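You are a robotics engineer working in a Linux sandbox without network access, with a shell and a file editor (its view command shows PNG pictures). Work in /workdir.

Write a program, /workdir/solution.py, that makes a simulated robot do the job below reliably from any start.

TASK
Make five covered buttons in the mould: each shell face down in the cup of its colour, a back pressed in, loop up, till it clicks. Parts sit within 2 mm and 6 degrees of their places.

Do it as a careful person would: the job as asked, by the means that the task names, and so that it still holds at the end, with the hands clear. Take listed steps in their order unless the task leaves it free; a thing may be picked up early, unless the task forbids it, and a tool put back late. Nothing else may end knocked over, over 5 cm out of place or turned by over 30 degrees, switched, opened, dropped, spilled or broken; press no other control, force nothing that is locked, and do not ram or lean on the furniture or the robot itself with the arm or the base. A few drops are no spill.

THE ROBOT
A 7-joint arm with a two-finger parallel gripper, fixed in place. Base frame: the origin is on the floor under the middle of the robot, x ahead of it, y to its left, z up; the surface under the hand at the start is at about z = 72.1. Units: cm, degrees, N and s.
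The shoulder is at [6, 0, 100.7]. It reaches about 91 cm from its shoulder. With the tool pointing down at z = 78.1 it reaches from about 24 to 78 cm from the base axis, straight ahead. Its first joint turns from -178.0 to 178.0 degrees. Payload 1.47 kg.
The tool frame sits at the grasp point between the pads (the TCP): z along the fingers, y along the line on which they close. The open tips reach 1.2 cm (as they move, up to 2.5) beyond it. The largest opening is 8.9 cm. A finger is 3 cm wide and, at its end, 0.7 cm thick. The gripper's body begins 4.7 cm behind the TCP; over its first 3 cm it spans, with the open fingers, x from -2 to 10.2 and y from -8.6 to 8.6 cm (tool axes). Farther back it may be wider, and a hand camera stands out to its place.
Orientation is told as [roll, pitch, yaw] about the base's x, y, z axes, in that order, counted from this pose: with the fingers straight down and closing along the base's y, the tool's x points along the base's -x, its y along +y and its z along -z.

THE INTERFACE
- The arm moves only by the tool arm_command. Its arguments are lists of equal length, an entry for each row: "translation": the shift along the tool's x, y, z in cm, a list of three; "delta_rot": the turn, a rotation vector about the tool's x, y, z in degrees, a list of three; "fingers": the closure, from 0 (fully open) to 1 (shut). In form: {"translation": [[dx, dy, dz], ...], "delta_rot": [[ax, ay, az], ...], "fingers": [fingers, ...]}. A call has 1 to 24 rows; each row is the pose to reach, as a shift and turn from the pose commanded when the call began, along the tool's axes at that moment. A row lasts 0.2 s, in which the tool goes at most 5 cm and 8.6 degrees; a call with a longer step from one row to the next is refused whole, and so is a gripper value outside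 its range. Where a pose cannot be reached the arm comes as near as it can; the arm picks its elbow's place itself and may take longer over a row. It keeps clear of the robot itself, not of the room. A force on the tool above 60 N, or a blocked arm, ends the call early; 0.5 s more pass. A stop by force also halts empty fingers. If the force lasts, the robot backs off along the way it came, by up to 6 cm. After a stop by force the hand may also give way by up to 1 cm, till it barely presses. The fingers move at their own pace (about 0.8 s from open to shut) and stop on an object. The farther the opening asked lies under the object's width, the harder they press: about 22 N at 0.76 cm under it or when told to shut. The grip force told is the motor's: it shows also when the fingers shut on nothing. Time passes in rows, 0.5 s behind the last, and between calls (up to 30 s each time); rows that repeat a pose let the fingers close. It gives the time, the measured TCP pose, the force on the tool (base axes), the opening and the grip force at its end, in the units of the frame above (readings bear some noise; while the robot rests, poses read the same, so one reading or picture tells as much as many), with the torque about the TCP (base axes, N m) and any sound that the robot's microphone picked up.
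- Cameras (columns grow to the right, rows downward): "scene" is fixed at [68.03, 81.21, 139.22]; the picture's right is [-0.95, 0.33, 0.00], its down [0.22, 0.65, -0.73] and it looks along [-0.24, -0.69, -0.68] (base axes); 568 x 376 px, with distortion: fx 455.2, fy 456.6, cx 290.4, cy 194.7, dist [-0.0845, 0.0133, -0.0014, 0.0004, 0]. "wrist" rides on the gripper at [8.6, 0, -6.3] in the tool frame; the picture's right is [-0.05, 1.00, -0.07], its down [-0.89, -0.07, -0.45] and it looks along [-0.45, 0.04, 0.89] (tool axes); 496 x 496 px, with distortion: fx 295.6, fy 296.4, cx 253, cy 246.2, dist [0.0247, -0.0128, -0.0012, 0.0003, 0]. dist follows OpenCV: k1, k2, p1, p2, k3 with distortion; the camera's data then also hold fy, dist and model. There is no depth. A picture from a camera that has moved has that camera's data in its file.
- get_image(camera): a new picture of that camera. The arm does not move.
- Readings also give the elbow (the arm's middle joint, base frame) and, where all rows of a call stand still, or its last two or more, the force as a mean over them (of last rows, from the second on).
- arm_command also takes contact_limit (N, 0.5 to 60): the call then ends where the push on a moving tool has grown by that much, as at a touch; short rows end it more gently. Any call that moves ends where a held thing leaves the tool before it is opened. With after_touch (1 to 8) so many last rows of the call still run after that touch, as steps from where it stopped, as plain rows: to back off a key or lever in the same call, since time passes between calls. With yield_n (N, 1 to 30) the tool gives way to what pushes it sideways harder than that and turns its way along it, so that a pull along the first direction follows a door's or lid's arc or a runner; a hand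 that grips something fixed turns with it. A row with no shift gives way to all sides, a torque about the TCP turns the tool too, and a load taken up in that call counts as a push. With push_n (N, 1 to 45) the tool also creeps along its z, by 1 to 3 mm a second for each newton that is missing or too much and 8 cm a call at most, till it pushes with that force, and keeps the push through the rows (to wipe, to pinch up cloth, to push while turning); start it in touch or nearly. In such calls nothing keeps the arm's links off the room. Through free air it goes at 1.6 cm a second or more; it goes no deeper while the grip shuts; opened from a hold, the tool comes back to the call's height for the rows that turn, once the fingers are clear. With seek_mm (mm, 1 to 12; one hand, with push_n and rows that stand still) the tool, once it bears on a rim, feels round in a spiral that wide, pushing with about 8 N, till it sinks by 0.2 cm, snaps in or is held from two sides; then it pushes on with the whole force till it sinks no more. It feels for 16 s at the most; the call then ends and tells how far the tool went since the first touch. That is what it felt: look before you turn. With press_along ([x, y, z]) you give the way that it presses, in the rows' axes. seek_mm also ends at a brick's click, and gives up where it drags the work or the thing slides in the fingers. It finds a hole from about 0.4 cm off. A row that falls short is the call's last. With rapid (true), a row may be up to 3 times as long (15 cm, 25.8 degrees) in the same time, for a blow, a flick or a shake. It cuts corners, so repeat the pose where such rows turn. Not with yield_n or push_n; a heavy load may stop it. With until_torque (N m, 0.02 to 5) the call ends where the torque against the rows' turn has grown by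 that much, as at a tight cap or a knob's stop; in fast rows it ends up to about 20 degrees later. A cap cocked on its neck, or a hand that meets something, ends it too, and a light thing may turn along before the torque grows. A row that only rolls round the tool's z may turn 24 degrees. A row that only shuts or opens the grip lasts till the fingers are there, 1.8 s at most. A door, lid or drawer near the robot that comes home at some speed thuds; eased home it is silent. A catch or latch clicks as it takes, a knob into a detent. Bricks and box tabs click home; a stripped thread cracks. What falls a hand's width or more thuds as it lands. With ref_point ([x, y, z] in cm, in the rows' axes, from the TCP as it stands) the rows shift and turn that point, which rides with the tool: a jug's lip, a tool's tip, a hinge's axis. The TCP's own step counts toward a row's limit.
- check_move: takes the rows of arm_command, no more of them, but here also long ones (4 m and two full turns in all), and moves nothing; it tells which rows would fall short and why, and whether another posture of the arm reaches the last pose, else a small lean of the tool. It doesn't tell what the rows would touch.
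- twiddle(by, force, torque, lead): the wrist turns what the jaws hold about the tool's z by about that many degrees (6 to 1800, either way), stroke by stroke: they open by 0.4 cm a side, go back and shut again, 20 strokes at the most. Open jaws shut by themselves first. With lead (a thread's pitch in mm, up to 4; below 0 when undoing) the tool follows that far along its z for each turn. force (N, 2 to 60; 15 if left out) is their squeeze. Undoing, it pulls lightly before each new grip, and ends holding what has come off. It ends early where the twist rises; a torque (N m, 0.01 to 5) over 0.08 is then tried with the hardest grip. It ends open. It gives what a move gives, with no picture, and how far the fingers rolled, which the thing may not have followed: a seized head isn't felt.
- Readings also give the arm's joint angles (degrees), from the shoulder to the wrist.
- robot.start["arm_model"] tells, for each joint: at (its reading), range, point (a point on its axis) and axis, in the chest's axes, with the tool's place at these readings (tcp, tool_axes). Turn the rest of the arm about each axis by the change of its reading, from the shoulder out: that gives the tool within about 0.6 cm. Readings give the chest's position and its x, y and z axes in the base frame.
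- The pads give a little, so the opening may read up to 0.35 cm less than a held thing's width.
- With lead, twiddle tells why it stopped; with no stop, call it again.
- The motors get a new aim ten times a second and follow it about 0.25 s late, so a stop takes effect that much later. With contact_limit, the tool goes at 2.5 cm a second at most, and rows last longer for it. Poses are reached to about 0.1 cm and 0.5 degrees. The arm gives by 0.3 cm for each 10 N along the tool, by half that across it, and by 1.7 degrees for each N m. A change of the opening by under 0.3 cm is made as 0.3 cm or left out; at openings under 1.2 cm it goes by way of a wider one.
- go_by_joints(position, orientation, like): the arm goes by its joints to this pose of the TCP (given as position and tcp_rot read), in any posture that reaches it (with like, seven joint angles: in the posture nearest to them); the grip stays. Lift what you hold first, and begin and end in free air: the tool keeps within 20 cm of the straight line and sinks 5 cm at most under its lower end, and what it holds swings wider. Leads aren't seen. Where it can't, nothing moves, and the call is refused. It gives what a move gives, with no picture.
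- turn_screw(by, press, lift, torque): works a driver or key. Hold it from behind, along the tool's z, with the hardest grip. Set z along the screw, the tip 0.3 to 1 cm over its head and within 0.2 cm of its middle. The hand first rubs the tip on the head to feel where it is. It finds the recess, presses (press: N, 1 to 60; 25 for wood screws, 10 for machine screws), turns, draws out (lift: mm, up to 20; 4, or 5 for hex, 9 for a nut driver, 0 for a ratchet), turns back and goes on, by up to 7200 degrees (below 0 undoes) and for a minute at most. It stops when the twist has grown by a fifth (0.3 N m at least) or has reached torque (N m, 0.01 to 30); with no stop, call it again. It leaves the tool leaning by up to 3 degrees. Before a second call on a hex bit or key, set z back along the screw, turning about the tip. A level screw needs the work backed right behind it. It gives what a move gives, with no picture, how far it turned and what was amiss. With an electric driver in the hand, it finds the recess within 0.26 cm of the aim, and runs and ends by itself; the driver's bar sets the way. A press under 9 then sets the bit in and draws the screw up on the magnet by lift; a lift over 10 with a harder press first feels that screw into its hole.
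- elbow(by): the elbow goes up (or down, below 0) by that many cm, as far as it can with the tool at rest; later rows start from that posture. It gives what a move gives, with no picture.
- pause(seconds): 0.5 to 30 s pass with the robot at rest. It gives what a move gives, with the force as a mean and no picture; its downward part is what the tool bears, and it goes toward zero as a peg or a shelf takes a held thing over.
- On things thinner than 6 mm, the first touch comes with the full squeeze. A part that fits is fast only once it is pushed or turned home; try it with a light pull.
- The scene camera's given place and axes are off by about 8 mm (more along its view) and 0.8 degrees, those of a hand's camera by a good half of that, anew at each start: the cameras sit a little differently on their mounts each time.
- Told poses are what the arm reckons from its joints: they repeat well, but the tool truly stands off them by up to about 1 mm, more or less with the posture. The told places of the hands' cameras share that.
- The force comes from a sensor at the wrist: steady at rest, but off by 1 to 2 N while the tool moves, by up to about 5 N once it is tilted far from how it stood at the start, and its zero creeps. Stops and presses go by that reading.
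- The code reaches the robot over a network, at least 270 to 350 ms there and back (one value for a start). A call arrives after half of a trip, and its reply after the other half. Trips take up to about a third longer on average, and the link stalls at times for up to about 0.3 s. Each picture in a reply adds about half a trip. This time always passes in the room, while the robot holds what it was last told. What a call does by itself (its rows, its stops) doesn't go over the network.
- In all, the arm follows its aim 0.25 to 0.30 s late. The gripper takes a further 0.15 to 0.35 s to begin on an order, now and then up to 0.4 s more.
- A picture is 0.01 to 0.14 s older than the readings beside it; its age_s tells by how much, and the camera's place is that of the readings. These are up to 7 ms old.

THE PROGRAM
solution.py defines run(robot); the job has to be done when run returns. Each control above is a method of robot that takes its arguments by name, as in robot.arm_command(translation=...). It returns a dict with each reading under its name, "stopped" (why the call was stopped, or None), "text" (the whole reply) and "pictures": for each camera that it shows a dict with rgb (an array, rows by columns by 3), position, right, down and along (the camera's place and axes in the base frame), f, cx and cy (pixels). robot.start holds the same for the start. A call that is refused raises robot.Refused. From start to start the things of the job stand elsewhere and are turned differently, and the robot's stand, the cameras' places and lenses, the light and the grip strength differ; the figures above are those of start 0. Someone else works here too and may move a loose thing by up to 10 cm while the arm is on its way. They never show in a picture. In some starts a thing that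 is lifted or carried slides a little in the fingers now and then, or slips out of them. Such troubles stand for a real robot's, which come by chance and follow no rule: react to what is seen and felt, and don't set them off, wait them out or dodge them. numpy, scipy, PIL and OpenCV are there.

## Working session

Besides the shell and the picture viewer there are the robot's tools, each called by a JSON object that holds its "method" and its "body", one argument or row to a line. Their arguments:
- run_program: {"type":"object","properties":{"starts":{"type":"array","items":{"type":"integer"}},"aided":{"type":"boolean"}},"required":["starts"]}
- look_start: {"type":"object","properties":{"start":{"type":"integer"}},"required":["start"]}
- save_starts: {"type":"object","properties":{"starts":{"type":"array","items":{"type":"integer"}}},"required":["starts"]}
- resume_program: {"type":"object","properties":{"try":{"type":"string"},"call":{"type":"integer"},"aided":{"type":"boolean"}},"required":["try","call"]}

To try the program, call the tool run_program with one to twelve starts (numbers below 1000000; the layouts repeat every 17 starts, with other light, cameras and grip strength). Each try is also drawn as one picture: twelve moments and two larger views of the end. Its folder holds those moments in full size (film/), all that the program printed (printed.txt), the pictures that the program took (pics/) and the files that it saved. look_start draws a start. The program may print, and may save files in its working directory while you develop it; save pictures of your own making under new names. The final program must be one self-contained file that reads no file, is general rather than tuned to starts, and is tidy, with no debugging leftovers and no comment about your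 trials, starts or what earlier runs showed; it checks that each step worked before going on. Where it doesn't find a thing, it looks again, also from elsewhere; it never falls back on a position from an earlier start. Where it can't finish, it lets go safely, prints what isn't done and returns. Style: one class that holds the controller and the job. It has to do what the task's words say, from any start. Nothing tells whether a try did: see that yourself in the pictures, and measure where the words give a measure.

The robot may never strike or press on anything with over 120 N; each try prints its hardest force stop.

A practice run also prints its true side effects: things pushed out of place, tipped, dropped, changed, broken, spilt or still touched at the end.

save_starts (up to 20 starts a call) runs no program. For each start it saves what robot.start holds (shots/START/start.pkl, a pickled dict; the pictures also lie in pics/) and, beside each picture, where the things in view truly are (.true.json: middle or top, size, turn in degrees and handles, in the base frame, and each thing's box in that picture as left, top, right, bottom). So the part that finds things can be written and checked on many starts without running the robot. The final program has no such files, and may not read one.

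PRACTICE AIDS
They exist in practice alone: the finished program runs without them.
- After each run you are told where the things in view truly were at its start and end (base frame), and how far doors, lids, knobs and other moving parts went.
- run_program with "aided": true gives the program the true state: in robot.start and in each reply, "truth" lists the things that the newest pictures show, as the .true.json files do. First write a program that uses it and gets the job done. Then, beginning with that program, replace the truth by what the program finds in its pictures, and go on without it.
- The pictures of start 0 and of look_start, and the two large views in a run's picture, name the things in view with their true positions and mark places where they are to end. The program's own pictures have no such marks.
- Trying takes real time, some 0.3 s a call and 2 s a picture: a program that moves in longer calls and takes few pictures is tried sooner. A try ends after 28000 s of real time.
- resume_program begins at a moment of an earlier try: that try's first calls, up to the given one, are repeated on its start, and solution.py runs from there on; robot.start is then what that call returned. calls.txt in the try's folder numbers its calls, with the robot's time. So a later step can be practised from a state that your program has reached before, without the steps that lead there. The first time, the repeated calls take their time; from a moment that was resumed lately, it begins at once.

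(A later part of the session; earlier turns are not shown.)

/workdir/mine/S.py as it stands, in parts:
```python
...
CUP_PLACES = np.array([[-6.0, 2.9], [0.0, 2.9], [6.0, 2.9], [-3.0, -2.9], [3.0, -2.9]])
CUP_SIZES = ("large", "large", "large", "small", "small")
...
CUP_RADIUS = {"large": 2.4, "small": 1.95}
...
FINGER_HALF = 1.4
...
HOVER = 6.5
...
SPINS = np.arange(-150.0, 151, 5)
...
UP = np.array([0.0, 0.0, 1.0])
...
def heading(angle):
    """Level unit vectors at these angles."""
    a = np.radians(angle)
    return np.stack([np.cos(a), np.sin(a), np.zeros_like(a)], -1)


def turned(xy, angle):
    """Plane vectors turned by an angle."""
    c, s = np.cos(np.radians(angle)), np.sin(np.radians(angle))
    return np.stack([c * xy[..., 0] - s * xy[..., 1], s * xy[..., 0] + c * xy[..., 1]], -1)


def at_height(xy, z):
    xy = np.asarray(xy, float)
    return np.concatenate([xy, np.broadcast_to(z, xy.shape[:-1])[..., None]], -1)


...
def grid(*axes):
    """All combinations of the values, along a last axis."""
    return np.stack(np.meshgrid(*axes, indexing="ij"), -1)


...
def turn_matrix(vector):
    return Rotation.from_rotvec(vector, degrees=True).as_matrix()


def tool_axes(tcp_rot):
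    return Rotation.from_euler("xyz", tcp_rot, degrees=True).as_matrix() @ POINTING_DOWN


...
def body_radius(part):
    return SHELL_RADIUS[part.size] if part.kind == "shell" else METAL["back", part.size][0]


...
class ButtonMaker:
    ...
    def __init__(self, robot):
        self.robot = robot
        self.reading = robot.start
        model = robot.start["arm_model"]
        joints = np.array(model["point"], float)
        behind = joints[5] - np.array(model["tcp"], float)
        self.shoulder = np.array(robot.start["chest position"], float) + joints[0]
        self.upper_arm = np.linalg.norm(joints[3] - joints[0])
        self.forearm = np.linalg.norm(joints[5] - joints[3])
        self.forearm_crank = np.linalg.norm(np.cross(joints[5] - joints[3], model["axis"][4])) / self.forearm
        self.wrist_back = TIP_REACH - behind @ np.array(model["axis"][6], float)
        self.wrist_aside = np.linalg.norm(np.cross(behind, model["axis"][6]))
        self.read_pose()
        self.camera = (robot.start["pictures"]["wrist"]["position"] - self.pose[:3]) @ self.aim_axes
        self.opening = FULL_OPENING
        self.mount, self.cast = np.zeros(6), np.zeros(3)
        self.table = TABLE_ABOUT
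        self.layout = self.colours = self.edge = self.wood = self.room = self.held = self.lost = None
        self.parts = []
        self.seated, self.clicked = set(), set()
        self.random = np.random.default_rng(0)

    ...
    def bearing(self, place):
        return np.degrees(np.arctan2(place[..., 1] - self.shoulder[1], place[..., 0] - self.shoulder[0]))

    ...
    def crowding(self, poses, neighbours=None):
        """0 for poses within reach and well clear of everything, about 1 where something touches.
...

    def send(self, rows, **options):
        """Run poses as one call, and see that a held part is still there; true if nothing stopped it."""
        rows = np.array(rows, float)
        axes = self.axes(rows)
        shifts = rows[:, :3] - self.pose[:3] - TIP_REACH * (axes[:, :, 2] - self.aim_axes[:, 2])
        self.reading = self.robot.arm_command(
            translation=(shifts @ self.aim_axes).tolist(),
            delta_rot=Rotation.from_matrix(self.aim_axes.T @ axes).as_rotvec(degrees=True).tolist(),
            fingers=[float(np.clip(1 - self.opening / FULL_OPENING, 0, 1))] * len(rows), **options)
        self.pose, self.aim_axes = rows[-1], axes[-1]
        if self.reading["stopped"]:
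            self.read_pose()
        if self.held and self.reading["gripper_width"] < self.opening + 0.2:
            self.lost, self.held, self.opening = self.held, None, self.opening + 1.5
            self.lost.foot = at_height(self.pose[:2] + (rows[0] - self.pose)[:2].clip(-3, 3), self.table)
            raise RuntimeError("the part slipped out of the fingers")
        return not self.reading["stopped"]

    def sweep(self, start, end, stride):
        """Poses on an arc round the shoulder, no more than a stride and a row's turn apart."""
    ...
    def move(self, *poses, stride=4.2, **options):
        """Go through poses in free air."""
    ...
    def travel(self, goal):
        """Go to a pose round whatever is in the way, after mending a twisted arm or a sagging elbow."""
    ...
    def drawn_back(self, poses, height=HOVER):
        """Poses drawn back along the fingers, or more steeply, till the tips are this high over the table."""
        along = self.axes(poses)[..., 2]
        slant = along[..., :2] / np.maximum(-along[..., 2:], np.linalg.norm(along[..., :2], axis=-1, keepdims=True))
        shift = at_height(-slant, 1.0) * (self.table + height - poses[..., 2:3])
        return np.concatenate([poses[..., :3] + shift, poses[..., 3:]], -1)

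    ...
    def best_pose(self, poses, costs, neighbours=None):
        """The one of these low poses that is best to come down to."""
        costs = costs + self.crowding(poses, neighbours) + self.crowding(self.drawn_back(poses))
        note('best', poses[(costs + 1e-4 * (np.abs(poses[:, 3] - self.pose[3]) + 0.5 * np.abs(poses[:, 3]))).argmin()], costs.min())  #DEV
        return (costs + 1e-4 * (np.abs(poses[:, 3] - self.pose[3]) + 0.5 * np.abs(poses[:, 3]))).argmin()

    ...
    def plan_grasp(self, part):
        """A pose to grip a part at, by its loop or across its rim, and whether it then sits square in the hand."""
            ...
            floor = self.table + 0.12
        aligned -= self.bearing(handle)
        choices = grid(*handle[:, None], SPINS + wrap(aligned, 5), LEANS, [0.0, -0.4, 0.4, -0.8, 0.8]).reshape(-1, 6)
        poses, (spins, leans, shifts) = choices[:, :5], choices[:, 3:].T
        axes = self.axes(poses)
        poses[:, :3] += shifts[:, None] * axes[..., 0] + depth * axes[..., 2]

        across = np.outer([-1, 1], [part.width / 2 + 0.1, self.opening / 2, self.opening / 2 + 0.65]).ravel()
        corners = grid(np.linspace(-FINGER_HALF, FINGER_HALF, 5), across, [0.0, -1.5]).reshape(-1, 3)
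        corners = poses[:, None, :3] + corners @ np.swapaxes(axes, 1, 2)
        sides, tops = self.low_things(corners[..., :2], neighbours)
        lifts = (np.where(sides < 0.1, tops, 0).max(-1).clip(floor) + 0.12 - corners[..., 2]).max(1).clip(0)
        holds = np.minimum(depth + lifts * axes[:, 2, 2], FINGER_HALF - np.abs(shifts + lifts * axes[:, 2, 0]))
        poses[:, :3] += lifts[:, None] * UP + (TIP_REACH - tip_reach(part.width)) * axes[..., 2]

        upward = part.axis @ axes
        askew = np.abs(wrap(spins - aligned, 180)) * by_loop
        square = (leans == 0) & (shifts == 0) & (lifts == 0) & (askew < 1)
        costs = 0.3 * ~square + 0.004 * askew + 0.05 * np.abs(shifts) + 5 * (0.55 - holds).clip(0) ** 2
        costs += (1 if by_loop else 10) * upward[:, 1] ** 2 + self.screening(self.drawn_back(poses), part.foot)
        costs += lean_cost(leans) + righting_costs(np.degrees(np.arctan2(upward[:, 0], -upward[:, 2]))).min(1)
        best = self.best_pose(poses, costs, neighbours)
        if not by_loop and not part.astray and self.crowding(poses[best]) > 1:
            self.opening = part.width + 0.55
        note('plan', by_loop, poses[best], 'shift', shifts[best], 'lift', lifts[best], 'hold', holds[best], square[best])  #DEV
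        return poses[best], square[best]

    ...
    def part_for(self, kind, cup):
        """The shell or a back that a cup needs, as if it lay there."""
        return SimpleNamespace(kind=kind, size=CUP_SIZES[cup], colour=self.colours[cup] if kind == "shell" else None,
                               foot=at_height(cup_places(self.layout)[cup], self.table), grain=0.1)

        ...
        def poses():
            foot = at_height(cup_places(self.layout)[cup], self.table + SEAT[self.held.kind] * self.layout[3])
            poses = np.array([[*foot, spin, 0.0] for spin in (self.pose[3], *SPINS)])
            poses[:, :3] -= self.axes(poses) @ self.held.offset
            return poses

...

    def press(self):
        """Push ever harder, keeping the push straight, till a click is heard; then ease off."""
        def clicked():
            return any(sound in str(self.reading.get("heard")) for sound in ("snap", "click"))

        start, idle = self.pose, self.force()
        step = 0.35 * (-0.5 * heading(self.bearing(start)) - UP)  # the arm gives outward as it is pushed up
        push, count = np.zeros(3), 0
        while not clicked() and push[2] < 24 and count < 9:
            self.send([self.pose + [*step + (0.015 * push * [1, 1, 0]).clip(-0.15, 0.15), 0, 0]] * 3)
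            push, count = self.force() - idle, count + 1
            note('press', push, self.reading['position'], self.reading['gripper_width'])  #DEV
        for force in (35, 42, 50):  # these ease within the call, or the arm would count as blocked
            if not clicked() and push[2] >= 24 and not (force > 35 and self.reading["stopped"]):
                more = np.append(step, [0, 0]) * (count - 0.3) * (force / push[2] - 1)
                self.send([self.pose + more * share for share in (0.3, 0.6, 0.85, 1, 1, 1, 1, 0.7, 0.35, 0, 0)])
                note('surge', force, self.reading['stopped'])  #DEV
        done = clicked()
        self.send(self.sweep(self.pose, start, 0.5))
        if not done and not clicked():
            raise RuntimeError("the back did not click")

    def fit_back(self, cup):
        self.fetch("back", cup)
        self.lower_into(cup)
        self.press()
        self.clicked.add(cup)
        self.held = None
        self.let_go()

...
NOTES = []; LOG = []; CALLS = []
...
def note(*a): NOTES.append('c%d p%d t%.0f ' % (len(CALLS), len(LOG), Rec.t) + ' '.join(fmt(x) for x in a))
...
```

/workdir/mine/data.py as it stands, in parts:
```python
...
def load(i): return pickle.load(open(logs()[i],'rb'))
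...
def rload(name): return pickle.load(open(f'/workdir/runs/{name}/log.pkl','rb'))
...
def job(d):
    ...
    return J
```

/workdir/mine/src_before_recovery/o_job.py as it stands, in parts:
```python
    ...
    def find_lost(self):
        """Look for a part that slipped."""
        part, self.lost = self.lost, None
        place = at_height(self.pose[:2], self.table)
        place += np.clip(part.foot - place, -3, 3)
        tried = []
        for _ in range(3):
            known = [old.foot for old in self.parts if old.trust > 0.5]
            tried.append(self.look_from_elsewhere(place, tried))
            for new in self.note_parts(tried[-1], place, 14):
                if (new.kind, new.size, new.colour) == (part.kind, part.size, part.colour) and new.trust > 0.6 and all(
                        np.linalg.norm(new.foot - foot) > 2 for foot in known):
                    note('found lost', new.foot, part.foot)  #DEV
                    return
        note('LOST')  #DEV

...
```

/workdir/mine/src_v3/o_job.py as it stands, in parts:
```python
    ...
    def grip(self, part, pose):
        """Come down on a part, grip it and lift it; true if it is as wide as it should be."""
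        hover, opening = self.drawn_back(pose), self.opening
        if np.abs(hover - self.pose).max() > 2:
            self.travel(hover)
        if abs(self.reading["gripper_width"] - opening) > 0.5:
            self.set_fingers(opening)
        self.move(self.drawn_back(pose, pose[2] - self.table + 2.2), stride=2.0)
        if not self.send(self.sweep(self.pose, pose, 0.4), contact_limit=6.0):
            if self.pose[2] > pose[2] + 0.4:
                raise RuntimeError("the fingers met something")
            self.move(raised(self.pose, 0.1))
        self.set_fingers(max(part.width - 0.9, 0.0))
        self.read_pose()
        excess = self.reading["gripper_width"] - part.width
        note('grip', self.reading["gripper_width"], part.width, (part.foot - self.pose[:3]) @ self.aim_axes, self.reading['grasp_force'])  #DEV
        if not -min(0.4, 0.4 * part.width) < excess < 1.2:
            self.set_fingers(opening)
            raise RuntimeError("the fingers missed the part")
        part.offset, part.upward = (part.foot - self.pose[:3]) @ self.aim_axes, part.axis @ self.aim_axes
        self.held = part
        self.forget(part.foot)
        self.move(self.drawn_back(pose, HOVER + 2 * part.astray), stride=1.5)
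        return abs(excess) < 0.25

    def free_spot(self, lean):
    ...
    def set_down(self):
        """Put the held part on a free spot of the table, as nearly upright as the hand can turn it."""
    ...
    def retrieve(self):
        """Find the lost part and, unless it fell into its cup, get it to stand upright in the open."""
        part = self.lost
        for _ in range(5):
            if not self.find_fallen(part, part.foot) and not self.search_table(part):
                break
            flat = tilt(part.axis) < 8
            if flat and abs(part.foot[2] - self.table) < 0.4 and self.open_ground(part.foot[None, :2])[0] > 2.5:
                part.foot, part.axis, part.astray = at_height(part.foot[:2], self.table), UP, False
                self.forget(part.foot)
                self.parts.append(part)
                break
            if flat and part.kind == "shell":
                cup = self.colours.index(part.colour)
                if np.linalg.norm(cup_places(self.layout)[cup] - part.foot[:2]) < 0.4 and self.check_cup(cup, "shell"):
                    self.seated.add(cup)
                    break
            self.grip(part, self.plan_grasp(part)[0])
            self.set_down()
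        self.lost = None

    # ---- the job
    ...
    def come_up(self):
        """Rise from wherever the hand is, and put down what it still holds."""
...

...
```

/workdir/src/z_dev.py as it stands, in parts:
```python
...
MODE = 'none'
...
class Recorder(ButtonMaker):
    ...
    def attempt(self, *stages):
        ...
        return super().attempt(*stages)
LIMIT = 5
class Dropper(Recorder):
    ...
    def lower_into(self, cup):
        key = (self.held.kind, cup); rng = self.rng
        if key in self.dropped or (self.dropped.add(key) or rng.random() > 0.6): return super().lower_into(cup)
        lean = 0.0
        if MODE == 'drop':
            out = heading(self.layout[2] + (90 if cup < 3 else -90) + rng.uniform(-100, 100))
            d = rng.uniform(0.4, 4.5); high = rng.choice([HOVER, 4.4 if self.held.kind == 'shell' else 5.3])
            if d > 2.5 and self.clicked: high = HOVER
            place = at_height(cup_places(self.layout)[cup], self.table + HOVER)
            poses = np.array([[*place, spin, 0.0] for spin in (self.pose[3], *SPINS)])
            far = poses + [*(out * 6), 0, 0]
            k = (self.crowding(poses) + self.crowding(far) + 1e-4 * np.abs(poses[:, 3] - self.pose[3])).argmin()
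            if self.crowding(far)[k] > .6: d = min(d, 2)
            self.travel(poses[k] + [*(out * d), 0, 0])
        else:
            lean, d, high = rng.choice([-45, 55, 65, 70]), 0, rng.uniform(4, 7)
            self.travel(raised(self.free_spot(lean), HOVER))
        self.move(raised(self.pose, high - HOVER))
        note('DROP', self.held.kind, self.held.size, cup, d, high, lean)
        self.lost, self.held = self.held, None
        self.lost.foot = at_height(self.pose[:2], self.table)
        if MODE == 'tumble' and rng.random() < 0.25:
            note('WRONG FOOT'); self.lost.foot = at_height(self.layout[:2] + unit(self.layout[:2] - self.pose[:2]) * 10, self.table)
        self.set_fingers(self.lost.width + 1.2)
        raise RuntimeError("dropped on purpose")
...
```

View /workdir/mine/s.png

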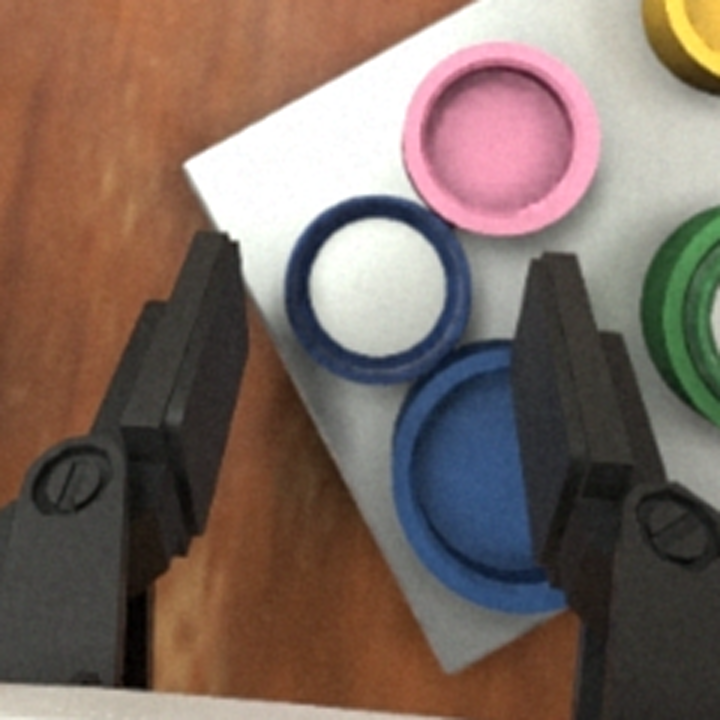

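```bash
cd /workdir && cat > solution.py <<'E'
import pickle
import numpy as np
from scipy.spatial.transform import Rotation
def run(robot):
    s = robot.start
    print(s['position'], s['tcp_rot'], s['wrist_force'], s['moment'], s['gripper_width'], s['stopped'])
    a = robot.get_image(camera='wrist')
    def tr(a):
      for t in a.get('truth', []):
        if np.linalg.norm(np.array(t['centre'][:2]) - s['position'][:2]) < 2: print(t)
    tr(a)
    ax = Rotation.from_euler("xyz", s['tcp_rot'], degrees=True).as_matrix() @ np.diag([-1., 1, -1])
    out = np.array([s['position'][0] - 6, s['position'][1], 0]); out /= np.linalg.norm(out)
    for k in range(9):
        d = 0.35 * (-0.5 * out - [0, 0, 1])
        r = robot.arm_command(translation=[(d @ ax).tolist()] * 3, delta_rot=[[0, 0, 0]] * 3, fingers=[1.0] * 3)
        print(r['position'], r['tcp_rot'], r.get('mean force'), r['wrist_force'], r['moment'], r.get('heard'), r['stopped'])
        if r['stopped'] or r.get('heard'): break
    tr(robot.get_image(camera='wrist'))
E
sed -n 172,190p runs/022_start111/calls.txt; grep -h 'surge\|HEARD' runs/0{18,21,23}_*/notes.txt | awk '{print $4,$5,$6,$7,$8,$9}' | sort | uniq -c
```

```text
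172 352.6 s arm_command
173 355.4 s arm_command
174 355.8 s get_image
175 357.9 s arm_command
176 362.0 s arm_command
177 363.4 s arm_command
178 364.9 s arm_command
179 366.5 s arm_command
180 367.9 s arm_command
181 369.4 s arm_command
182 370.8 s arm_command
183 372.3 s arm_command
184 375.4 s arm_command
185 378.4 s arm_command
186 381.5 s arm_command
187 383.6 s arm_command
188 385.4 s arm_command
189 388.6 s arm_command
190 390.7 s arm_command
    106 HEARD [heard: snap]   
     51 surge 35 None   
     29 surge 42 None   
```

{"method": "resume_program", "body": {
  "try": "022_start111",
  "call": 186,
  "aided": true
}}

```text
start 111: the program ran to its end; ended at 390 s after 7 calls; force stops 0; side effects: cb back red is still touched; picture: runs/025_start111/film.png
truly, at the start (base frame, cm): red button shell middle [39.8, 50.0, 71.5], turned -143.0 degrees; green button shell middle [56.5, 19.9, 71.5], turned -52.0 degrees; blue button shell middle [67.1, 7.2, 71.5], turned 137.0 degrees; yellow button shell middle [37.2, 32.2, 71.5], turned -128.0 degrees; pink button shell middle [33.2, 64.5, 71.5], turned -45.0 degrees; large button back middle [23.5, 52.9, 71.8], turned -114.0 degrees; large button back middle [43.5, 23.5, 71.8], turned 92.0 degrees; large button back middle [62.6, 18.8, 71.8], turned -124.0 degrees; small button back middle [42.2, 60.3, 71.8], turned -4.0 degrees; small button back middle [65.4, 28.7, 71.8], turned 144.0 degrees; grey button shell middle [29.3, 49.3, 71.5], turned 100.0 degrees; button mould middle [49.5, 38.0, 72.2], turned -65.0 degrees
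truly, at the end (base frame, cm): red button shell middle [49.3, 44.5, 73.3], turned -154.0 degrees; green button shell middle [51.9, 39.2, 73.3], turned -29.0 degrees; blue button shell middle [54.5, 33.9, 73.3], turned 166.0 degrees; yellow button shell middle [45.5, 39.3, 73.3], turned -129.0 degrees; pink button shell middle [48.1, 34.0, 73.3], turned -74.0 degrees; large button back middle [51.9, 39.1, 74.3], turned -137.0 degrees; large button back middle [49.3, 44.5, 74.2], turned 121.0 degrees; large button back middle [62.6, 18.8, 71.8], turned -124.0 degrees; small button back middle [42.2, 60.3, 71.8], turned -4.0 degrees; small button back middle [65.4, 28.7, 71.8], turned 144.0 degrees; button mould middle [49.4, 38.0, 72.2], turned -64.0 degrees; lint roller middle [58.1, 56.7, 73.5], turned -177.0 degrees; grey button shell middle [29.3, 49.3, 71.5], turned 100.0 degrees; small green basket middle [85.3, 20.4, 74.2], turned 130.0 degrees
[51.69, 38.93, 76.36] [0.1, 1.7, -137.3] [1.9, 1.7, 25.8] [-0.08, 0.12, 0.0] 0.47 None
{'name': 'green button shell', 'centre': [51.9, 39.1, 73.3], 'size': [3.7, 3.7, 1.1], 'yaw': -30.0, 'tilt': 0, 'foot_top_z': [72.8, 73.8]}
{'name': 'large button back', 'centre': [51.8, 39.1, 74.3], 'size': [3.2, 3.2, 1.6], 'yaw': -137.0, 'tilt': 1, 'foot_top_z': [73.4, 75.1]}
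[51.68, 38.92, 76.36] [0.1, 2.0, -137.3] [2.63, 1.97, 30.16] [2.7, 2.0, 30.0] [-0.05, 0.11, 0.0] None None
[51.67, 38.92, 76.35] [0.2, 2.2, -137.2] [2.44, 2.07, 34.02] [2.6, 2.2, 34.0] [-0.11, 0.17, 0.0] None None
[51.65, 38.91, 76.35] [0.2, 2.5, -137.2] [3.67, 3.1, 37.14] [3.8, 3.1, 37.0] [-0.1, 0.14, 0.01] None None
[51.65, 38.91, 76.35] [0.2, 2.6, -137.2] [2.96, 2.88, 42.49] [3.1, 2.8, 42.5] [-0.17, 0.22, 0.01] None None
[51.67, 38.94, 76.41] [0.2, 2.9, -137.2] [4.15, 3.69, 45.33] [-0.3, 0.2, 3.0] [-0.11, 0.12, -0.01] None stopped in row 3: the arm was blocked; the commanded pose is now the measured one
{'name': 'green button shell', 'centre': [51.9, 39.2, 73.3], 'size': [3.7, 3.7, 1.1], 'yaw': -29.0, 'tilt': 2, 'foot_top_z': [72.7, 74.0]}
{'name': 'large button back', 'centre': [51.9, 39.1, 74.3], 'size': [3.2, 3.2, 1.6], 'yaw': -137.0, 'tilt': 3, 'foot_top_z': [73.4, 75.2]}
```

```bash
cd /workdir && cat > solution.py <<'E'
import pickle
import numpy as np
from scipy.spatial.transform import Rotation
def run(robot):
    s = r = robot.start
    print(s['position'], s['tcp_rot'], s['wrist_force'], s['moment'], s['gripper_width'], s['stopped'])
    a = robot.get_image(camera='wrist')
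    def tr(a):
      for t in a.get('truth', []):
        if np.linalg.norm(np.array(t['centre'][:2]) - s['position'][:2]) < 2: print(t)
    tr(a)
    A = lambda r: Rotation.from_euler("xyz", r['tcp_rot'], degrees=True).as_matrix() @ np.diag([-1., 1, -1])
    ax = A(s)
    out = np.array([s['position'][0] - 6, s['position'][1], 0]); out /= np.linalg.norm(out)
    push = np.zeros(3)
    for k in range(14):
        d = 0.35 * (-0.5 * out - [0, 0, 1]) + (0.015 * push * [1, 1, 0]).clip(-0.15, 0.15)
        rv = np.cross(A(r)[:, 2], [0, 0, -1.0])
        new = Rotation.from_rotvec(rv).as_matrix() @ ax
        d = d - 2.5 * (new[:, 2] - ax[:, 2])
        r = robot.arm_command(translation=[(d @ ax).tolist()] * 3, delta_rot=[np.degrees(rv @ ax).tolist()] * 3, fingers=[1.0] * 3)
        ax = new; push = np.array(r.get('mean force', r['wrist_force'])) - s['wrist_force']
        print((r['position'] + 2.5 * A(r)[:, 2]).round(2), r['tcp_rot'], r.get('mean force'), r['moment'], r.get('heard'), r['stopped'], np.degrees(ax[:, 2] @ out).round(2))
        if r['stopped'] or r.get('heard'): break
    tr(robot.get_image(camera='wrist'))
E
```

```text
(no output)
```

{"method": "resume_program", "body": {
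  "try": "022_start111",
  "call": 176,
  "aided": true
}}

```text
start 111: the program ran to its end; ended at 378 s after 12 calls; force stops 0; side effects: cb back red is still touched; cb green is still touched; picture: runs/026_start111/film.png
truly, at the start (base frame, cm): red button shell middle [39.8, 50.0, 71.5], turned -143.0 degrees; green button shell middle [56.5, 19.9, 71.5], turned -52.0 degrees; blue button shell middle [67.1, 7.2, 71.5], turned 137.0 degrees; yellow button shell middle [37.2, 32.2, 71.5], turned -128.0 degrees; pink button shell middle [33.2, 64.5, 71.5], turned -45.0 degrees; large button back middle [23.5, 52.9, 71.8], turned -114.0 degrees; large button back middle [43.5, 23.5, 71.8], turned 92.0 degrees; large button back middle [62.6, 18.8, 71.8], turned -124.0 degrees; small button back middle [42.2, 60.3, 71.8], turned -4.0 degrees; small button back middle [65.4, 28.7, 71.8], turned 144.0 degrees; grey button shell middle [29.3, 49.3, 71.5], turned 100.0 degrees; button mould middle [49.5, 38.0, 72.2], turned -65.0 degrees
truly, at the end (base frame, cm): red button shell middle [49.3, 44.5, 73.3], turned -154.0 degrees; green button shell middle [51.9, 39.1, 73.3], turned -30.0 degrees; blue button shell middle [54.5, 33.9, 73.3], turned 166.0 degrees; yellow button shell middle [45.5, 39.3, 73.3], turned -129.0 degrees; pink button shell middle [48.1, 34.0, 73.3], turned -74.0 degrees; large button back middle [51.9, 39.1, 74.2], turned -137.0 degrees; large button back middle [49.3, 44.5, 74.2], turned 121.0 degrees; large button back middle [62.6, 18.8, 71.8], turned -124.0 degrees; small button back middle [42.2, 60.3, 71.8], turned -4.0 degrees; small button back middle [65.4, 28.7, 71.8], turned 144.0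 degrees; button mould middle [49.4, 38.0, 72.2], turned -64.0 degrees; lint roller middle [58.1, 56.7, 73.5], turned -177.0 degrees; grey button shell middle [29.3, 49.3, 71.5], turned 100.0 degrees; small green basket middle [85.3, 20.4, 74.2], turned 130.0 degrees
[51.81, 39.04, 76.68] [-0.1, -0.1, -137.2] [0.3, 0.5, 0.6] [-0.06, 0.05, 0.0] 0.47 stopped in row 17: the force on the tool changed by as much as was asked; the commanded pose now lies on the row's line, as far along as the tool got
{'name': 'green button shell', 'centre': [51.9, 39.2, 73.3], 'size': [3.7, 3.7, 1.1], 'yaw': -30.0, 'tilt': 1, 'foot_top_z': [72.8, 73.9]}
{'name': 'large button back', 'centre': [51.9, 39.2, 74.3], 'size': [3.2, 3.2, 1.6], 'yaw': -137.0, 'tilt': 1, 'foot_top_z': [73.5, 75.2]}
[51.81 39.04 74.17] [-0.1, 0.1, -137.2] [0.48, 0.69, 4.14] [-0.08, 0.11, 0.0] None None -0.0
[51.8  39.02 74.16] [0.3, 0.3, -137.2] [0.66, 0.77, 8.8] [-0.07, 0.12, 0.0] None None -0.1
[51.81 39.01 74.13] [-0.1, 0.3, -137.2] [0.87, 0.97, 12.42] [-0.05, 0.13, 0.0] None None -0.41
[51.81 39.03 74.13] [-0.1, 0.5, -137.3] [0.25, -0.2, 16.66] [-0.05, 0.11, 0.0] None None -0.7
[51.79 39.02 74.01] [0.1, 0.2, -137.3] [0.95, 0.66, 19.95] [0.03, -0.01, 0.0] None None -1.2
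[51.76 39.   73.86] [0.1, 0.3, -137.3] [1.41, 1.13, 21.77] [-0.02, 0.04, -0.01] None None -1.4
[51.76 38.99 73.86] [-0.1, 0.1, -137.3] [1.59, 1.35, 25.5] [0.0, 0.05, 0.0] None None -1.71
[51.76 38.98 73.85] [-0.1, 0.3, -137.2] [0.61, 0.54, 30.78] [-0.01, 0.1, -0.01] None None -1.8
[51.75 38.98 73.84] [0.2, 0.2, -137.3] [1.22, 0.21, 34.18] [-0.01, 0.06, -0.01] None None -2.1
[51.78 38.99 73.77] [0.1, 0.2, -137.2] [2.64, 2.28, 37.47] [-0.05, 0.26, -0.01] snap None -2.31
{'name': 'green button shell', 'centre': [51.9, 39.1, 73.3], 'size': [3.7, 3.7, 1.1], 'yaw': -30.0, 'tilt': 0, 'foot_top_z': [72.8, 73.8]}
{'name': 'large button back', 'centre': [51.9, 39.1, 74.2], 'size': [3.2, 3.2, 1.6], 'yaw': -137.0, 'tilt': 0, 'foot_top_z': [73.4, 75.0]}
```

```bash
cd /workdir && python3 - <<'E'
import sys; sys.path.insert(0,'mine'); from ed import *
sub('m_class.py','''    def send(self, rows, **options):
        """Run poses as one call, and see that a held part is still there; true if nothing stopped it."""
        rows = np.array(rows, float)
        axes = self.axes(rows)
''','''    def send(self, rows, brace=(0.0, 0.0, 0.0), **options):
        """Run poses as one call, and see that a held part is still there; true if nothing stopped it.

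        The brace is a further turn of the hand, for all rows or for each, to make up for a load."""
        rows = np.array(rows, float)
        axes = turn_matrix(brace) @ self.axes(rows)
''','''        self.parts = []
        self.seated''','''        self.parts, self.failed_grasps = [], []
        self.seated''')
cut('o_job.py','    def press(self):','    def fit_back','''    def press(self):
        """Push ever harder, keeping the push straight and the hand level, till a click is heard; then ease off."""
        def clicked():
            return any(sound in str(self.reading.get("heard")) for sound in ("snap", "click"))

        start, idle = self.pose, self.force()
        step = 0.35 * (-0.5 * heading(self.bearing(start)) - UP)  # the arm gives outward as it is pushed up
        push, brace, count = np.zeros(3), np.zeros(3), 0
        while not clicked() and push[2] < 24 and count < 9:
            self.send([self.pose + [*step + (0.015 * push * [1, 1, 0]).clip(-0.15, 0.15), 0, 0]] * 3, brace)
            push, count = self.force() - idle, count + 1
            brace = np.degrees(np.cross(tool_axes(self.reading["tcp_rot"])[:, 2], self.aim_axes[:, 2]))
            note('press', push, self.reading['position'], self.reading['tcp_rot'], self.reading['gripper_width'])  #DEV
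        shares = np.array([0.3, 0.6, 0.85, 1, 1, 1, 1, 0.7, 0.35, 0, 0])[:, None]
        for force in (35, 42, 50):  # these ease within the call, or the arm would count as blocked
            if not clicked() and push[2] >= 24 and not (force > 35 and self.reading["stopped"]):
                more = shares * (force / push[2] - 1)
                self.send(self.pose + more * (count - 0.3) * [*step, 0, 0], (1 + more) * brace)
                note('surge', force, self.reading['stopped'], self.reading['tcp_rot'], self.force())  #DEV
        done = clicked()
        rows = self.sweep(self.pose, start, 0.5)
        self.send(rows, np.linspace(brace * (not self.reading["stopped"]), 0, len(rows) + 1)[1:])
        if not done and not clicked():
            raise RuntimeError("the back did not click")

''')
sub('o_job.py','''        corners = grid(np.linspace(-FINGER_HALF, FINGER_HALF, 5), across, [0.0, -1.5]).reshape(-1, 3)
        corners = poses[:, None, :3] + corners @ np.swapaxes(axes, 1, 2)
''','''        ends = grid(np.linspace(-FINGER_HALF, FINGER_HALF, 7), across, [0.0]).reshape(-1, 3)
        edges = grid([-FINGER_HALF, FINGER_HALF], across, [-0.35, -0.7, -1.05, -1.4, -1.9, -2.5]).reshape(-1, 3)
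        corners = poses[:, None, :3] + np.concatenate([ends, edges]) @ np.swapaxes(axes, 1, 2)
''','''        best = self.best_pose(poses, costs, neighbours)
''','''        for failed in self.failed_grasps:
            costs += np.exp(-(((poses - failed) / [3, 3, 3, 25, 25]) ** 2).sum(1))
        best = self.best_pose(poses, costs, neighbours)
''')
E
sh mk.sh; cd mine; cat > u2.py <<'E'
from data import *
from S import *
import S,time
np.set_printoptions(linewidth=250,precision=2,suppress=True)
d=rload('023_start107'); J=job(d); J.seated={0,1}; J.clicked=set(); J.parts=[]
def place(local): return J.layout[:2]+turned(np.array(local)*J.layout[3],J.layout[2])
def wedge(a,b,r,side):
    A,B=CUP_PLACES[a],CUP_PLACES[b]; ra,rb=CUP_RADIUS[CUP_SIZES[a]]+r,CUP_RADIUS[CUP_SIZES[b]]+r; D=np.linalg.norm(B-A); u=(B-A)/D
    t=(D*D+ra*ra-rb*rb)/2/D; return A+t*u+side*np.sqrt(ra*ra-t*t)*np.array([-u[1],u[0]])
for kind,cup in (('shell',2),('shell',4),('back',2),('back',4)):
    J.seated=set(range(cup)) if kind=='shell' else set(range(5)); J.clicked=set(range(cup)) if kind=='back' else set()
    for name,(a,b,s) in dict(corner=(2,4,1),front=(3,4,-1),pocket=(3,4,1),pocket2=(1,2,-1)).items():
        p=J.part_for(kind,cup); loc=wedge(a,b,body_radius(p),s)
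        if (np.linalg.norm(CUP_PLACES-loc,axis=1)-[2.4,2.4,2.4,1.95,1.95]).min()<body_radius(p)-.01: continue
        p.foot=at_height(place(loc),J.table+1.2); p.axis=UP; p.astray=True
        for loop in (0,60,120) if kind=='back' else (0,):
            p.loop=loop; t=time.time(); J.plan_grasp(p); print(kind,p.size,name,loc,S.NOTES[-2].split()[-1],S.NOTES[-1][14:],'%.1f'%(time.time()-t))
E
python3 u2.py
```

```text
shell large corner [ 6.53 -1.37] 0.89 False [49.31 16.83 75.31 -69.94 -30.00] shift -0.80 lift 0.37 hold 0.41 False 0.5
shell large front [ 0.   -5.31] 0.99 False [47.94 24.18 75.31 40.90 30.00] shift 0.80 lift 0.37 hold 0.41 False 0.4
shell small corner [ 5.78 -0.94] 0.77 False [49.88 17.46 75.31 109.57 35.00] shift 0.80 lift 0.22 hold 0.47 False 0.4
shell small front [ 0.  -4.5] 0.86 False [48.25 21.83 75.41 -123.47 40.00] shift 0.80 lift 0.22 hold 0.46 False 0.4
shell small pocket [ 0.  -1.3] 3.73 False [52.48 21.81 76.48 -51.13 40.00] shift 0.80 lift 1.29 hold -0.23 False 0.4
back large corner [ 6.11 -1.13] 0.83 True [49.90 16.59 75.53 129.78 35.00] shift 0.00 lift 0.44 hold 0.50 False 0.6
back large corner [ 6.11 -1.13] 0.93 True [49.64 15.47 75.83 29.78 -25.00] shift -0.80 lift 0.48 hold 0.40 False 0.5
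back large corner [ 6.11 -1.13] 0.75 True [49.90 17.29 75.71 -85.22 -20.00] shift -0.80 lift 0.45 hold 0.44 False 0.5
back large front [ 0.   -4.85] 0.89 True [46.91 23.22 75.83 -38.74 -25.00] shift -0.80 lift 0.48 hold 0.40 False 0.6
back large front [ 0.   -4.85] 0.76 True [47.78 22.55 75.53 -143.74 35.00] shift 0.00 lift 0.44 hold 0.50 False 0.6
back large front [ 0.   -4.85] 0.81 True [48.19 21.98 75.71 -108.74 20.00] shift 0.80 lift 0.45 hold 0.44 False 0.5
back small corner [ 5.08 -0.56] 0.81 True [50.61 17.50 75.66 129.11 40.00] shift 0.00 lift 0.52 hold 0.46 False 0.6
back small corner [ 5.08 -0.56] 0.91 True [50.46 18.15 75.56 -75.89 -30.00] shift -0.80 lift 0.11 hold 0.54 False 0.6
back small corner [ 5.08 -0.56] 0.67 True [50.46 18.15 75.56 -75.89 -30.00] shift -0.80 lift 0.11 hold 0.54 False 0.7
back small front [ 0.   -3.79] 0.99 True [49.13 21.75 75.64 -112.93 20.00] shift 0.80 lift 0.38 hold 0.47 False 0.6
back small front [ 0.   -3.79] 0.79 True [49.13 21.75 75.64 -112.93 20.00] shift 0.80 lift 0.38 hold 0.47 False 0.6
back small front [ 0.   -3.79] 0.75 True [49.13 21.75 75.64 -112.93 20.00] shift 0.80 lift 0.38 hold 0.47 False 0.6
back small pocket [ 0.   -2.01] 0.93 True [50.23 21.52 75.64 33.37 -20.00] shift -0.80 lift 0.38 hold 0.47 False 0.6
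back small pocket [ 0.   -2.01] 0.69 True [50.23 21.52 75.64 33.37 -20.00] shift -0.80 lift 0.38 hold 0.47 False 0.6
back small pocket [ 0.   -2.01] 0.78 True [50.67 23.50 75.64 -111.63 -20.00] shift -0.80 lift 0.38 hold 0.47 False 0.6
back small pocket2 [3.   0.95] 1.28 True [53.39 19.96 75.83 48.07 25.00] shift 0.80 lift 0.48 hold 0.40 False 0.7
back small pocket2 [3.   0.95] 1.04 True [53.39 19.96 75.83 48.07 25.00] shift 0.80 lift 0.48 hold 0.40 False 0.6
back small pocket2 [3.   0.95] 1.13 True [53.01 17.77 75.96 -111.93 30.00] shift 0.80 lift 0.51 hold 0.35 False 0.6
```

```bash
cd /workdir && python3 - <<'E'
import sys; sys.path.insert(0,'mine'); from ed import *
sub('o_job.py','''            costs += np.exp(-(((poses - failed) / [3, 3, 3, 25, 25]) ** 2).sum(1))
''','''            if np.linalg.norm(failed[:3] - handle) < 2.5:
                costs += 0.25 * (axes * self.axes(failed)).sum(1).prod(1) ** 8
''','''        hover, opening = self.drawn_back(pose), self.opening
''','''        hover, opening = self.drawn_back(pose), self.opening
        self.failed_grasps.append(pose)
''','''        self.move(self.drawn_back(pose, HOVER + 2 * part.astray), stride=1.5)
''','''        self.move(self.drawn_back(pose, HOVER + 2 * part.astray), stride=1.5)
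        self.failed_grasps.pop()
''','''        part = self.lost
        for _ in range(5):
''','''        part, self.lost = self.lost, None
        for _ in range(7):
''','''            self.grip(part, self.plan_grasp(part)[0])
            self.set_down()
        self.lost = None
''','''            if not self.attempt(lambda: self.grip(part, self.plan_grasp(part)[0]), self.set_down):
                self.come_up()
        self.lost = None
''')
sub('z_dev.py',"        else:\n            lean, d, high","""        elif MODE == 'wedge':
            r = body_radius(self.held)
            while True:
                a, b, side = [(2, 4, 1), (0, 3, -1), (3, 4, -1), (3, 4, 1), (1, 2, -1), (0, 1, -1)][rng.choice(6, p=[.25, .25, .2, .14, .08, .08])]
                if self.held.kind == 'shell' or not ({a, b} & self.clicked) or rng.random() < .2: break
            A, B = CUP_PLACES[a], CUP_PLACES[b]; ra, rb = CUP_RADIUS[CUP_SIZES[a]] + r, CUP_RADIUS[CUP_SIZES[b]] + r; D = np.linalg.norm(B - A); u = (B - A) / D
            t = (D * D + ra * ra - rb * rb) / 2 / D; d = A + t * u + side * np.sqrt(ra * ra - t * t) * np.array([-u[1], u[0]]) + rng.normal(size=2) * .15
            place = at_height(self.layout[:2] + turned(d * self.layout[3], self.layout[2]), self.table + HOVER)
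            poses = np.array([[*place, spin, 0.0] for spin in (self.pose[3], *SPINS)])
            self.travel(poses[(self.crowding(poses) + 1e-4 * np.abs(poses[:, 3] - self.pose[3])).argmin()])
            high = 4.0 if self.held.kind == 'shell' else 5.1 if self.clicked else 4.2
        else:
            lean, d, high""","LIMIT = 5","LIMIT = 20")
E
sh mk.sh dev wedge; python3 -c "import ast;ast.parse(open('solution.py').read())"
```

```text
(no output)
```

{"method": "run_program", "body": {
  "starts": [107,111,102,106],
  "aided": true
}}

```text
start 107: the program ran to its end; ended at 1833 s after 865 calls; force stops 0; side effects: none; picture: runs/027_start107/film.png
truly, at the start (base frame, cm): red button shell middle [37.1, 30.2, 73.5], turned -143.0 degrees; green button shell middle [43.4, 45.1, 73.5], turned -4.0 degrees; blue button shell middle [37.8, 50.0, 73.5], turned 40.0 degrees; yellow button shell middle [64.6, 11.3, 73.5], turned -36.0 degrees; pink button shell middle [33.1, 20.8, 73.5], turned 114.0 degrees; large button back middle [72.1, -4.1, 73.8], turned 179.0 degrees; large button back middle [28.1, 44.3, 73.8], turned 68.0 degrees; large button back middle [54.8, 5.0, 73.8], turned 3.0 degrees; small button back middle [51.5, -0.3, 73.8], turned -123.0 degrees; small button back middle [73.1, 1.6, 73.8], turned -46.0 degrees; grey button shell middle [29.0, 32.5, 73.5], turned 98.0 degrees; button mould middle [52.8, 22.0, 74.2], turned -102.0 degrees; lint roller middle [60.5, 38.6, 75.5], turned 151.0 degrees
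truly, at the end (base frame, cm): red button shell middle [56.8, 27.2, 75.3], turned 38.0 degrees; green button shell middle [55.5, 21.4, 75.3], turned -102.0 degrees; blue button shell middle [54.3, 15.5, 75.3], turned -22.0 degrees; yellow button shell middle [50.5, 25.5, 75.3], turned -62.0 degrees; pink button shell middle [49.3, 19.7, 75.3], turned 101.0 degrees; large button back middle [54.3, 15.5, 76.2], turned 177.0 degrees; large button back middle [55.5, 21.4, 76.2], turned 44.0 degrees; large button back middle [56.8, 27.2, 76.2], turned 24.0 degrees; small button back middle [48.8, 22.8, 75.0], turned -92.0 degrees; small button back middle [51.2, 22.5, 75.0], turned -22.0 degrees; button mould middle [52.8, 22.0, 74.2], turned -102.0 degrees; lint roller middle [60.5, 38.6, 75.5], turned 151.0 degrees; grey button shell middle [29.0, 32.5, 73.5], turned 98.0 degrees; small green basket middle [89.0, 3.7, 75.9], turned 135.0 degrees
Trouble: dropped on purpose
Trouble: the fingers met something
Trouble: the fingers met something
Trouble: the fingers met something
Trouble: dropped on purpose
Trouble: the fingers missed the part
Trouble: the fingers missed the part
Trouble: dropped on purpose
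Trouble: the part slipped out of the fingers
Trouble: dropped on purpose
Trouble: the fingers missed the part
Trouble: dropped on purpose
Trouble: dropped on purpose
Trouble: given up
Trouble: dropped on purpose
Trouble: the fingers missed the part
Trouble: the fingers met something
Trouble: given up
The yellow button clicked, but its back doesn't show in place.
The pink button clicked, but its back doesn't show in place.

start 111: the program crashed; ended at 1317 s after 574 calls; force stops 0; side effects: none; picture: runs/027_start111/film.png
truly, at the start (base frame, cm): red button shell middle [39.8, 50.0, 71.5], turned -143.0 degrees; green button shell middle [56.5, 19.9, 71.5], turned -52.0 degrees; blue button shell middle [67.1, 7.2, 71.5], turned 137.0 degrees; yellow button shell middle [37.2, 32.2, 71.5], turned -128.0 degrees; pink button shell middle [33.2, 64.5, 71.5], turned -45.0 degrees; large button back middle [23.5, 52.9, 71.8], turned -114.0 degrees; large button back middle [43.5, 23.5, 71.8], turned 92.0 degrees; large button back middle [62.6, 18.8, 71.8], turned -124.0 degrees; small button back middle [42.2, 60.3, 71.8], turned -4.0 degrees; small button back middle [65.4, 28.7, 71.8], turned 144.0 degrees; grey button shell middle [29.3, 49.3, 71.5], turned 100.0 degrees; button mould middle [49.5, 38.0, 72.2], turned -65.0 degrees
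truly, at the end (base frame, cm): red button shell middle [49.5, 44.5, 73.3], turned -152.0 degrees; green button shell middle [52.1, 39.4, 73.3], turned -37.0 degrees; blue button shell middle [54.6, 34.0, 73.3], turned 147.0 degrees; yellow button shell middle [45.6, 39.4, 73.3], turned -156.0 degrees; pink button shell middle [48.5, 37.6, 72.7], turned -71.0 degrees; large button back middle [23.5, 52.9, 71.8], turned -114.0 degrees; large button back middle [43.5, 23.5, 71.8], turned 92.0 degrees; large button back middle [62.6, 18.8, 71.8], turned -124.0 degrees; small button back middle [42.2, 60.3, 71.8], turned -4.0 degrees; small button back middle [65.4, 28.7, 71.8], turned 144.0 degrees; button mould middle [49.6, 38.1, 72.2], turned -64.0 degrees; small green basket middle [85.3, 20.4, 74.2], turned 130.0 degrees; lint roller middle [58.1, 56.7, 73.5], turned -177.0 degrees; grey button shell middle [29.3, 49.3, 71.5], turned 100.0 degrees
uble: the fingers missed the part
Trouble: the fingers missed the part
Trouble: the fingers missed the part
Trouble: the fingers missed the part
Trouble: the fingers missed the part
Trouble: the fingers missed the part
Trouble: the fingers missed the part
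Trouble: the part was not found upright on the table
Trouble: the fingers missed the part
Trouble: the fingers missed the part
Trouble: the fingers missed the part
Trouble: the fingers missed the part
Trouble: the fingers missed the part
Trouble: the fingers missed the part
Trouble: the fingers missed the part
Trouble: the part was not found upright on the table
Trouble: the fingers missed the part
Trouble: the fingers missed the part
Trouble: the fingers missed the part
Trouble: the fingers missed the part
Traceback (most recent call last):
  File "solution.py", line 1532, in run
    try: J.work()
         ~~~~~~^^
  File "solution.py", line 1443, in work
    self.make_buttons()
    ~~~~~~~~~~~~~~~~~^^
  File "solution.py", line 1425, in make_buttons
    failures[cup] += not self.attempt(lambda: self.advance(cup, failures[cup]))
                         ~~~~~~~~~~~~^^^^^^^^^^^^^^^^^^^^^^^^^^^^^^^^^^^^^^^^^^
  File "solution.py", line 1484, in attempt
    return super().attempt(*stages)
           ~~~~~~~~~~~~~~~^^^^^^^^^
  File "solution.py", line 1402, in attempt
    stage()
    ~~~~~^^
  File "solution.py", line 1425, in <lambda>
    failures[cup] += not self.attempt(lambda: self.advance(cup, failures[cup]))
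                                              ~~~~~~~~~~~~^^^^^^^^^^^^^^^^^^^^
  File "solution.py", line 1492, in advance
    self.cup = cup; super().advance(cup, failures)
                    ~~~~~~~~~~~~~~~^^^^^^^^^^^^^^^
  File "solution.py", line 1414, in advance
    self.retrieve()
    ~~~~~~~~~~~~~^^
  File "solution.py", line 1287, in retrieve
    if not self.attempt(lambda: self.grip(part, self.plan_grasp(part)[0]), self.set_down):
           ~~~~~~~~~~~~^^^^^^^^^^^^^^^^^^^^^^^^^^^^^^^^^^^^^^^^^^^^^^^^^^^^^^^^^^^^^^^^^^
  File "solution.py", line 1483, in attempt
    if sum('TROUBLE' in n and 'purpose' not in n for n in NOTES) > LIMIT: raise KeyError('enough')
                                                                          ^^^^^^^^^^^^^^^^^^^^^^^^
KeyError: 'enough'

start 102: the program crashed; ended at 1298 s after 636 calls; force stops 0; side effects: none; picture: runs/027_start102/film.png
truly, at the start (base frame, cm): red button shell middle [59.7, 2.6, 72.7], turned -14.0 degrees; green button shell middle [51.5, 8.7, 72.7], turned -134.0 degrees; blue button shell middle [46.9, 16.5, 72.7], turned 132.0 degrees; yellow button shell middle [80.0, -2.7, 72.7], turned -27.0 degrees; pink button shell middle [42.5, 39.3, 72.7], turned 126.0 degrees; large button back middle [51.1, 48.0, 72.9], turned -22.0 degrees; large button back middle [43.2, 30.9, 72.9], turned 33.0 degrees; large button back middle [63.0, -5.6, 72.9], turned 10.0 degrees; small button back middle [66.8, 9.8, 72.9], turned 168.0 degrees; small button back middle [79.4, 21.8, 72.9], turned 168.0 degrees; button mould middle [59.8, 20.6, 73.3], turned -48.0 degrees
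truly, at the end (base frame, cm): red button shell middle [58.0, 26.9, 74.4], turned 11.0 degrees; green button shell middle [55.4, 11.4, 72.7], turned 152.0 degrees; blue button shell middle [65.7, 18.0, 74.4], turned 126.0 degrees; yellow button shell middle [55.6, 20.8, 74.4], turned 41.0 degrees; pink button shell middle [59.5, 16.4, 74.4], turned 86.0 degrees; large button back middle [55.4, 11.4, 73.5], turned -112.0 degrees; large button back middle [58.8, 20.3, 74.7], turned -36.0 degrees; large button back middle [58.0, 26.9, 75.3], turned 44.0 degrees; small button back middle [66.8, 9.8, 72.9], turned 168.0 degrees; small button back middle [79.4, 21.8, 72.9], turned 168.0 degrees; button mould middle [59.8, 20.6, 73.3], turned -49.0 degrees; lint roller middle [68.3, 35.6, 74.6], turned 87.0 degrees; grey button shell middle [37.0, 33.0, 72.7], turned 117.0 degrees
he fingers missed the part
Trouble: the fingers missed the part
Trouble: the fingers missed the part
Trouble: the fingers missed the part
Trouble: the fingers missed the part
Trouble: the fingers missed the part
Trouble: dropped on purpose
Trouble: the fingers missed the part
Trouble: the fingers missed the part
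Trouble: the fingers missed the part
Trouble: the fingers missed the part
Trouble: the fingers missed the part
Trouble: the fingers missed the part
Trouble: the fingers missed the part
Trouble: the part was not found upright on the table
Trouble: the fingers missed the part
Trouble: the part slipped out of the fingers
Trouble: the fingers missed the part
Trouble: the part was not found upright on the table
Trouble: the part slipped out of the fingers
Traceback (most recent call last):
  File "solution.py", line 1532, in run
    try: J.work()
         ~~~~~~^^
  File "solution.py", line 1443, in work
    self.make_buttons()
    ~~~~~~~~~~~~~~~~~^^
  File "solution.py", line 1425, in make_buttons
    failures[cup] += not self.attempt(lambda: self.advance(cup, failures[cup]))
                         ~~~~~~~~~~~~^^^^^^^^^^^^^^^^^^^^^^^^^^^^^^^^^^^^^^^^^^
  File "solution.py", line 1484, in attempt
    return super().attempt(*stages)
           ~~~~~~~~~~~~~~~^^^^^^^^^
  File "solution.py", line 1402, in attempt
    stage()
    ~~~~~^^
  File "solution.py", line 1425, in <lambda>
    failures[cup] += not self.attempt(lambda: self.advance(cup, failures[cup]))
                                              ~~~~~~~~~~~~^^^^^^^^^^^^^^^^^^^^
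  File "solution.py", line 1492, in advance
    self.cup = cup; super().advance(cup, failures)
                    ~~~~~~~~~~~~~~~^^^^^^^^^^^^^^^
  File "solution.py", line 1414, in advance
    self.retrieve()
    ~~~~~~~~~~~~~^^
  File "solution.py", line 1287, in retrieve
    if not self.attempt(lambda: self.grip(part, self.plan_grasp(part)[0]), self.set_down):
           ~~~~~~~~~~~~^^^^^^^^^^^^^^^^^^^^^^^^^^^^^^^^^^^^^^^^^^^^^^^^^^^^^^^^^^^^^^^^^^
  File "solution.py", line 1483, in attempt
    if sum('TROUBLE' in n and 'purpose' not in n for n in NOTES) > LIMIT: raise KeyError('enough')
                                                                          ^^^^^^^^^^^^^^^^^^^^^^^^
KeyError: 'enough'

start 106: the program ran to its end; ended at 1019 s after 500 calls; force stops 1, the hardest at 60 N; side effects: none; picture: runs/027_start106/film.png
truly, at the start (base frame, cm): red button shell middle [62.6, 15.1, 71.5], turned -77.0 degrees; green button shell middle [39.8, 42.5, 71.5], turned 171.0 degrees; blue button shell middle [32.0, 31.3, 71.5], turned -27.0 degrees; yellow button shell middle [75.2, 7.5, 71.5], turned 128.0 degrees; pink button shell middle [33.5, 54.4, 71.5], turned -11.0 degrees; large button back middle [41.7, 21.2, 71.8], turned 46.0 degrees; large button back middle [32.8, 46.4, 71.8], turned -138.0 degrees; large button back middle [67.4, 30.7, 71.8], turned -146.0 degrees; small button back middle [49.2, 12.5, 71.8], turned 149.0 degrees; small button back middle [31.0, 36.9, 71.8], turned 114.0 degrees; button mould middle [49.6, 31.9, 72.2], turned -23.0 degrees
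truly, at the end (base frame, cm): red button shell middle [45.7, 36.4, 73.2], turned -48.0 degrees; green button shell middle [50.9, 34.5, 73.2], turned 166.0 degrees; blue button shell middle [56.2, 32.5, 73.2], turned -43.0 degrees; yellow button shell middle [46.4, 30.4, 73.2], turned 177.0 degrees; pink button shell middle [51.6, 28.4, 73.2], turned -40.0 degrees; large button back middle [45.7, 36.4, 74.1], turned 59.0 degrees; large button back middle [50.9, 34.5, 74.1], turned -108.0 degrees; large button back middle [56.2, 32.5, 74.1], turned -138.0 degrees; small button back middle [46.4, 30.4, 74.1], turned 169.0 degrees; small button back middle [51.6, 28.4, 74.1], turned 89.0 degrees; button mould middle [50.0, 32.0, 72.2], turned -21.0 degrees; lint roller middle [56.6, 49.1, 73.8], turned 143.0 degrees; grey button shell middle [25.2, 38.3, 71.5], turned 154.0 degrees; small green basket middle [81.9, 21.5, 73.9], turned 170.0 degrees
Trouble: dropped on purpose
Trouble: the fingers met something
Trouble: dropped on purpose
Trouble: dropped on purpose
Trouble: the part slipped out of the fingers
Trouble: the fingers missed the part
Trouble: the fingers missed the part
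Trouble: dropped on purpose
Trouble: dropped on purpose
```

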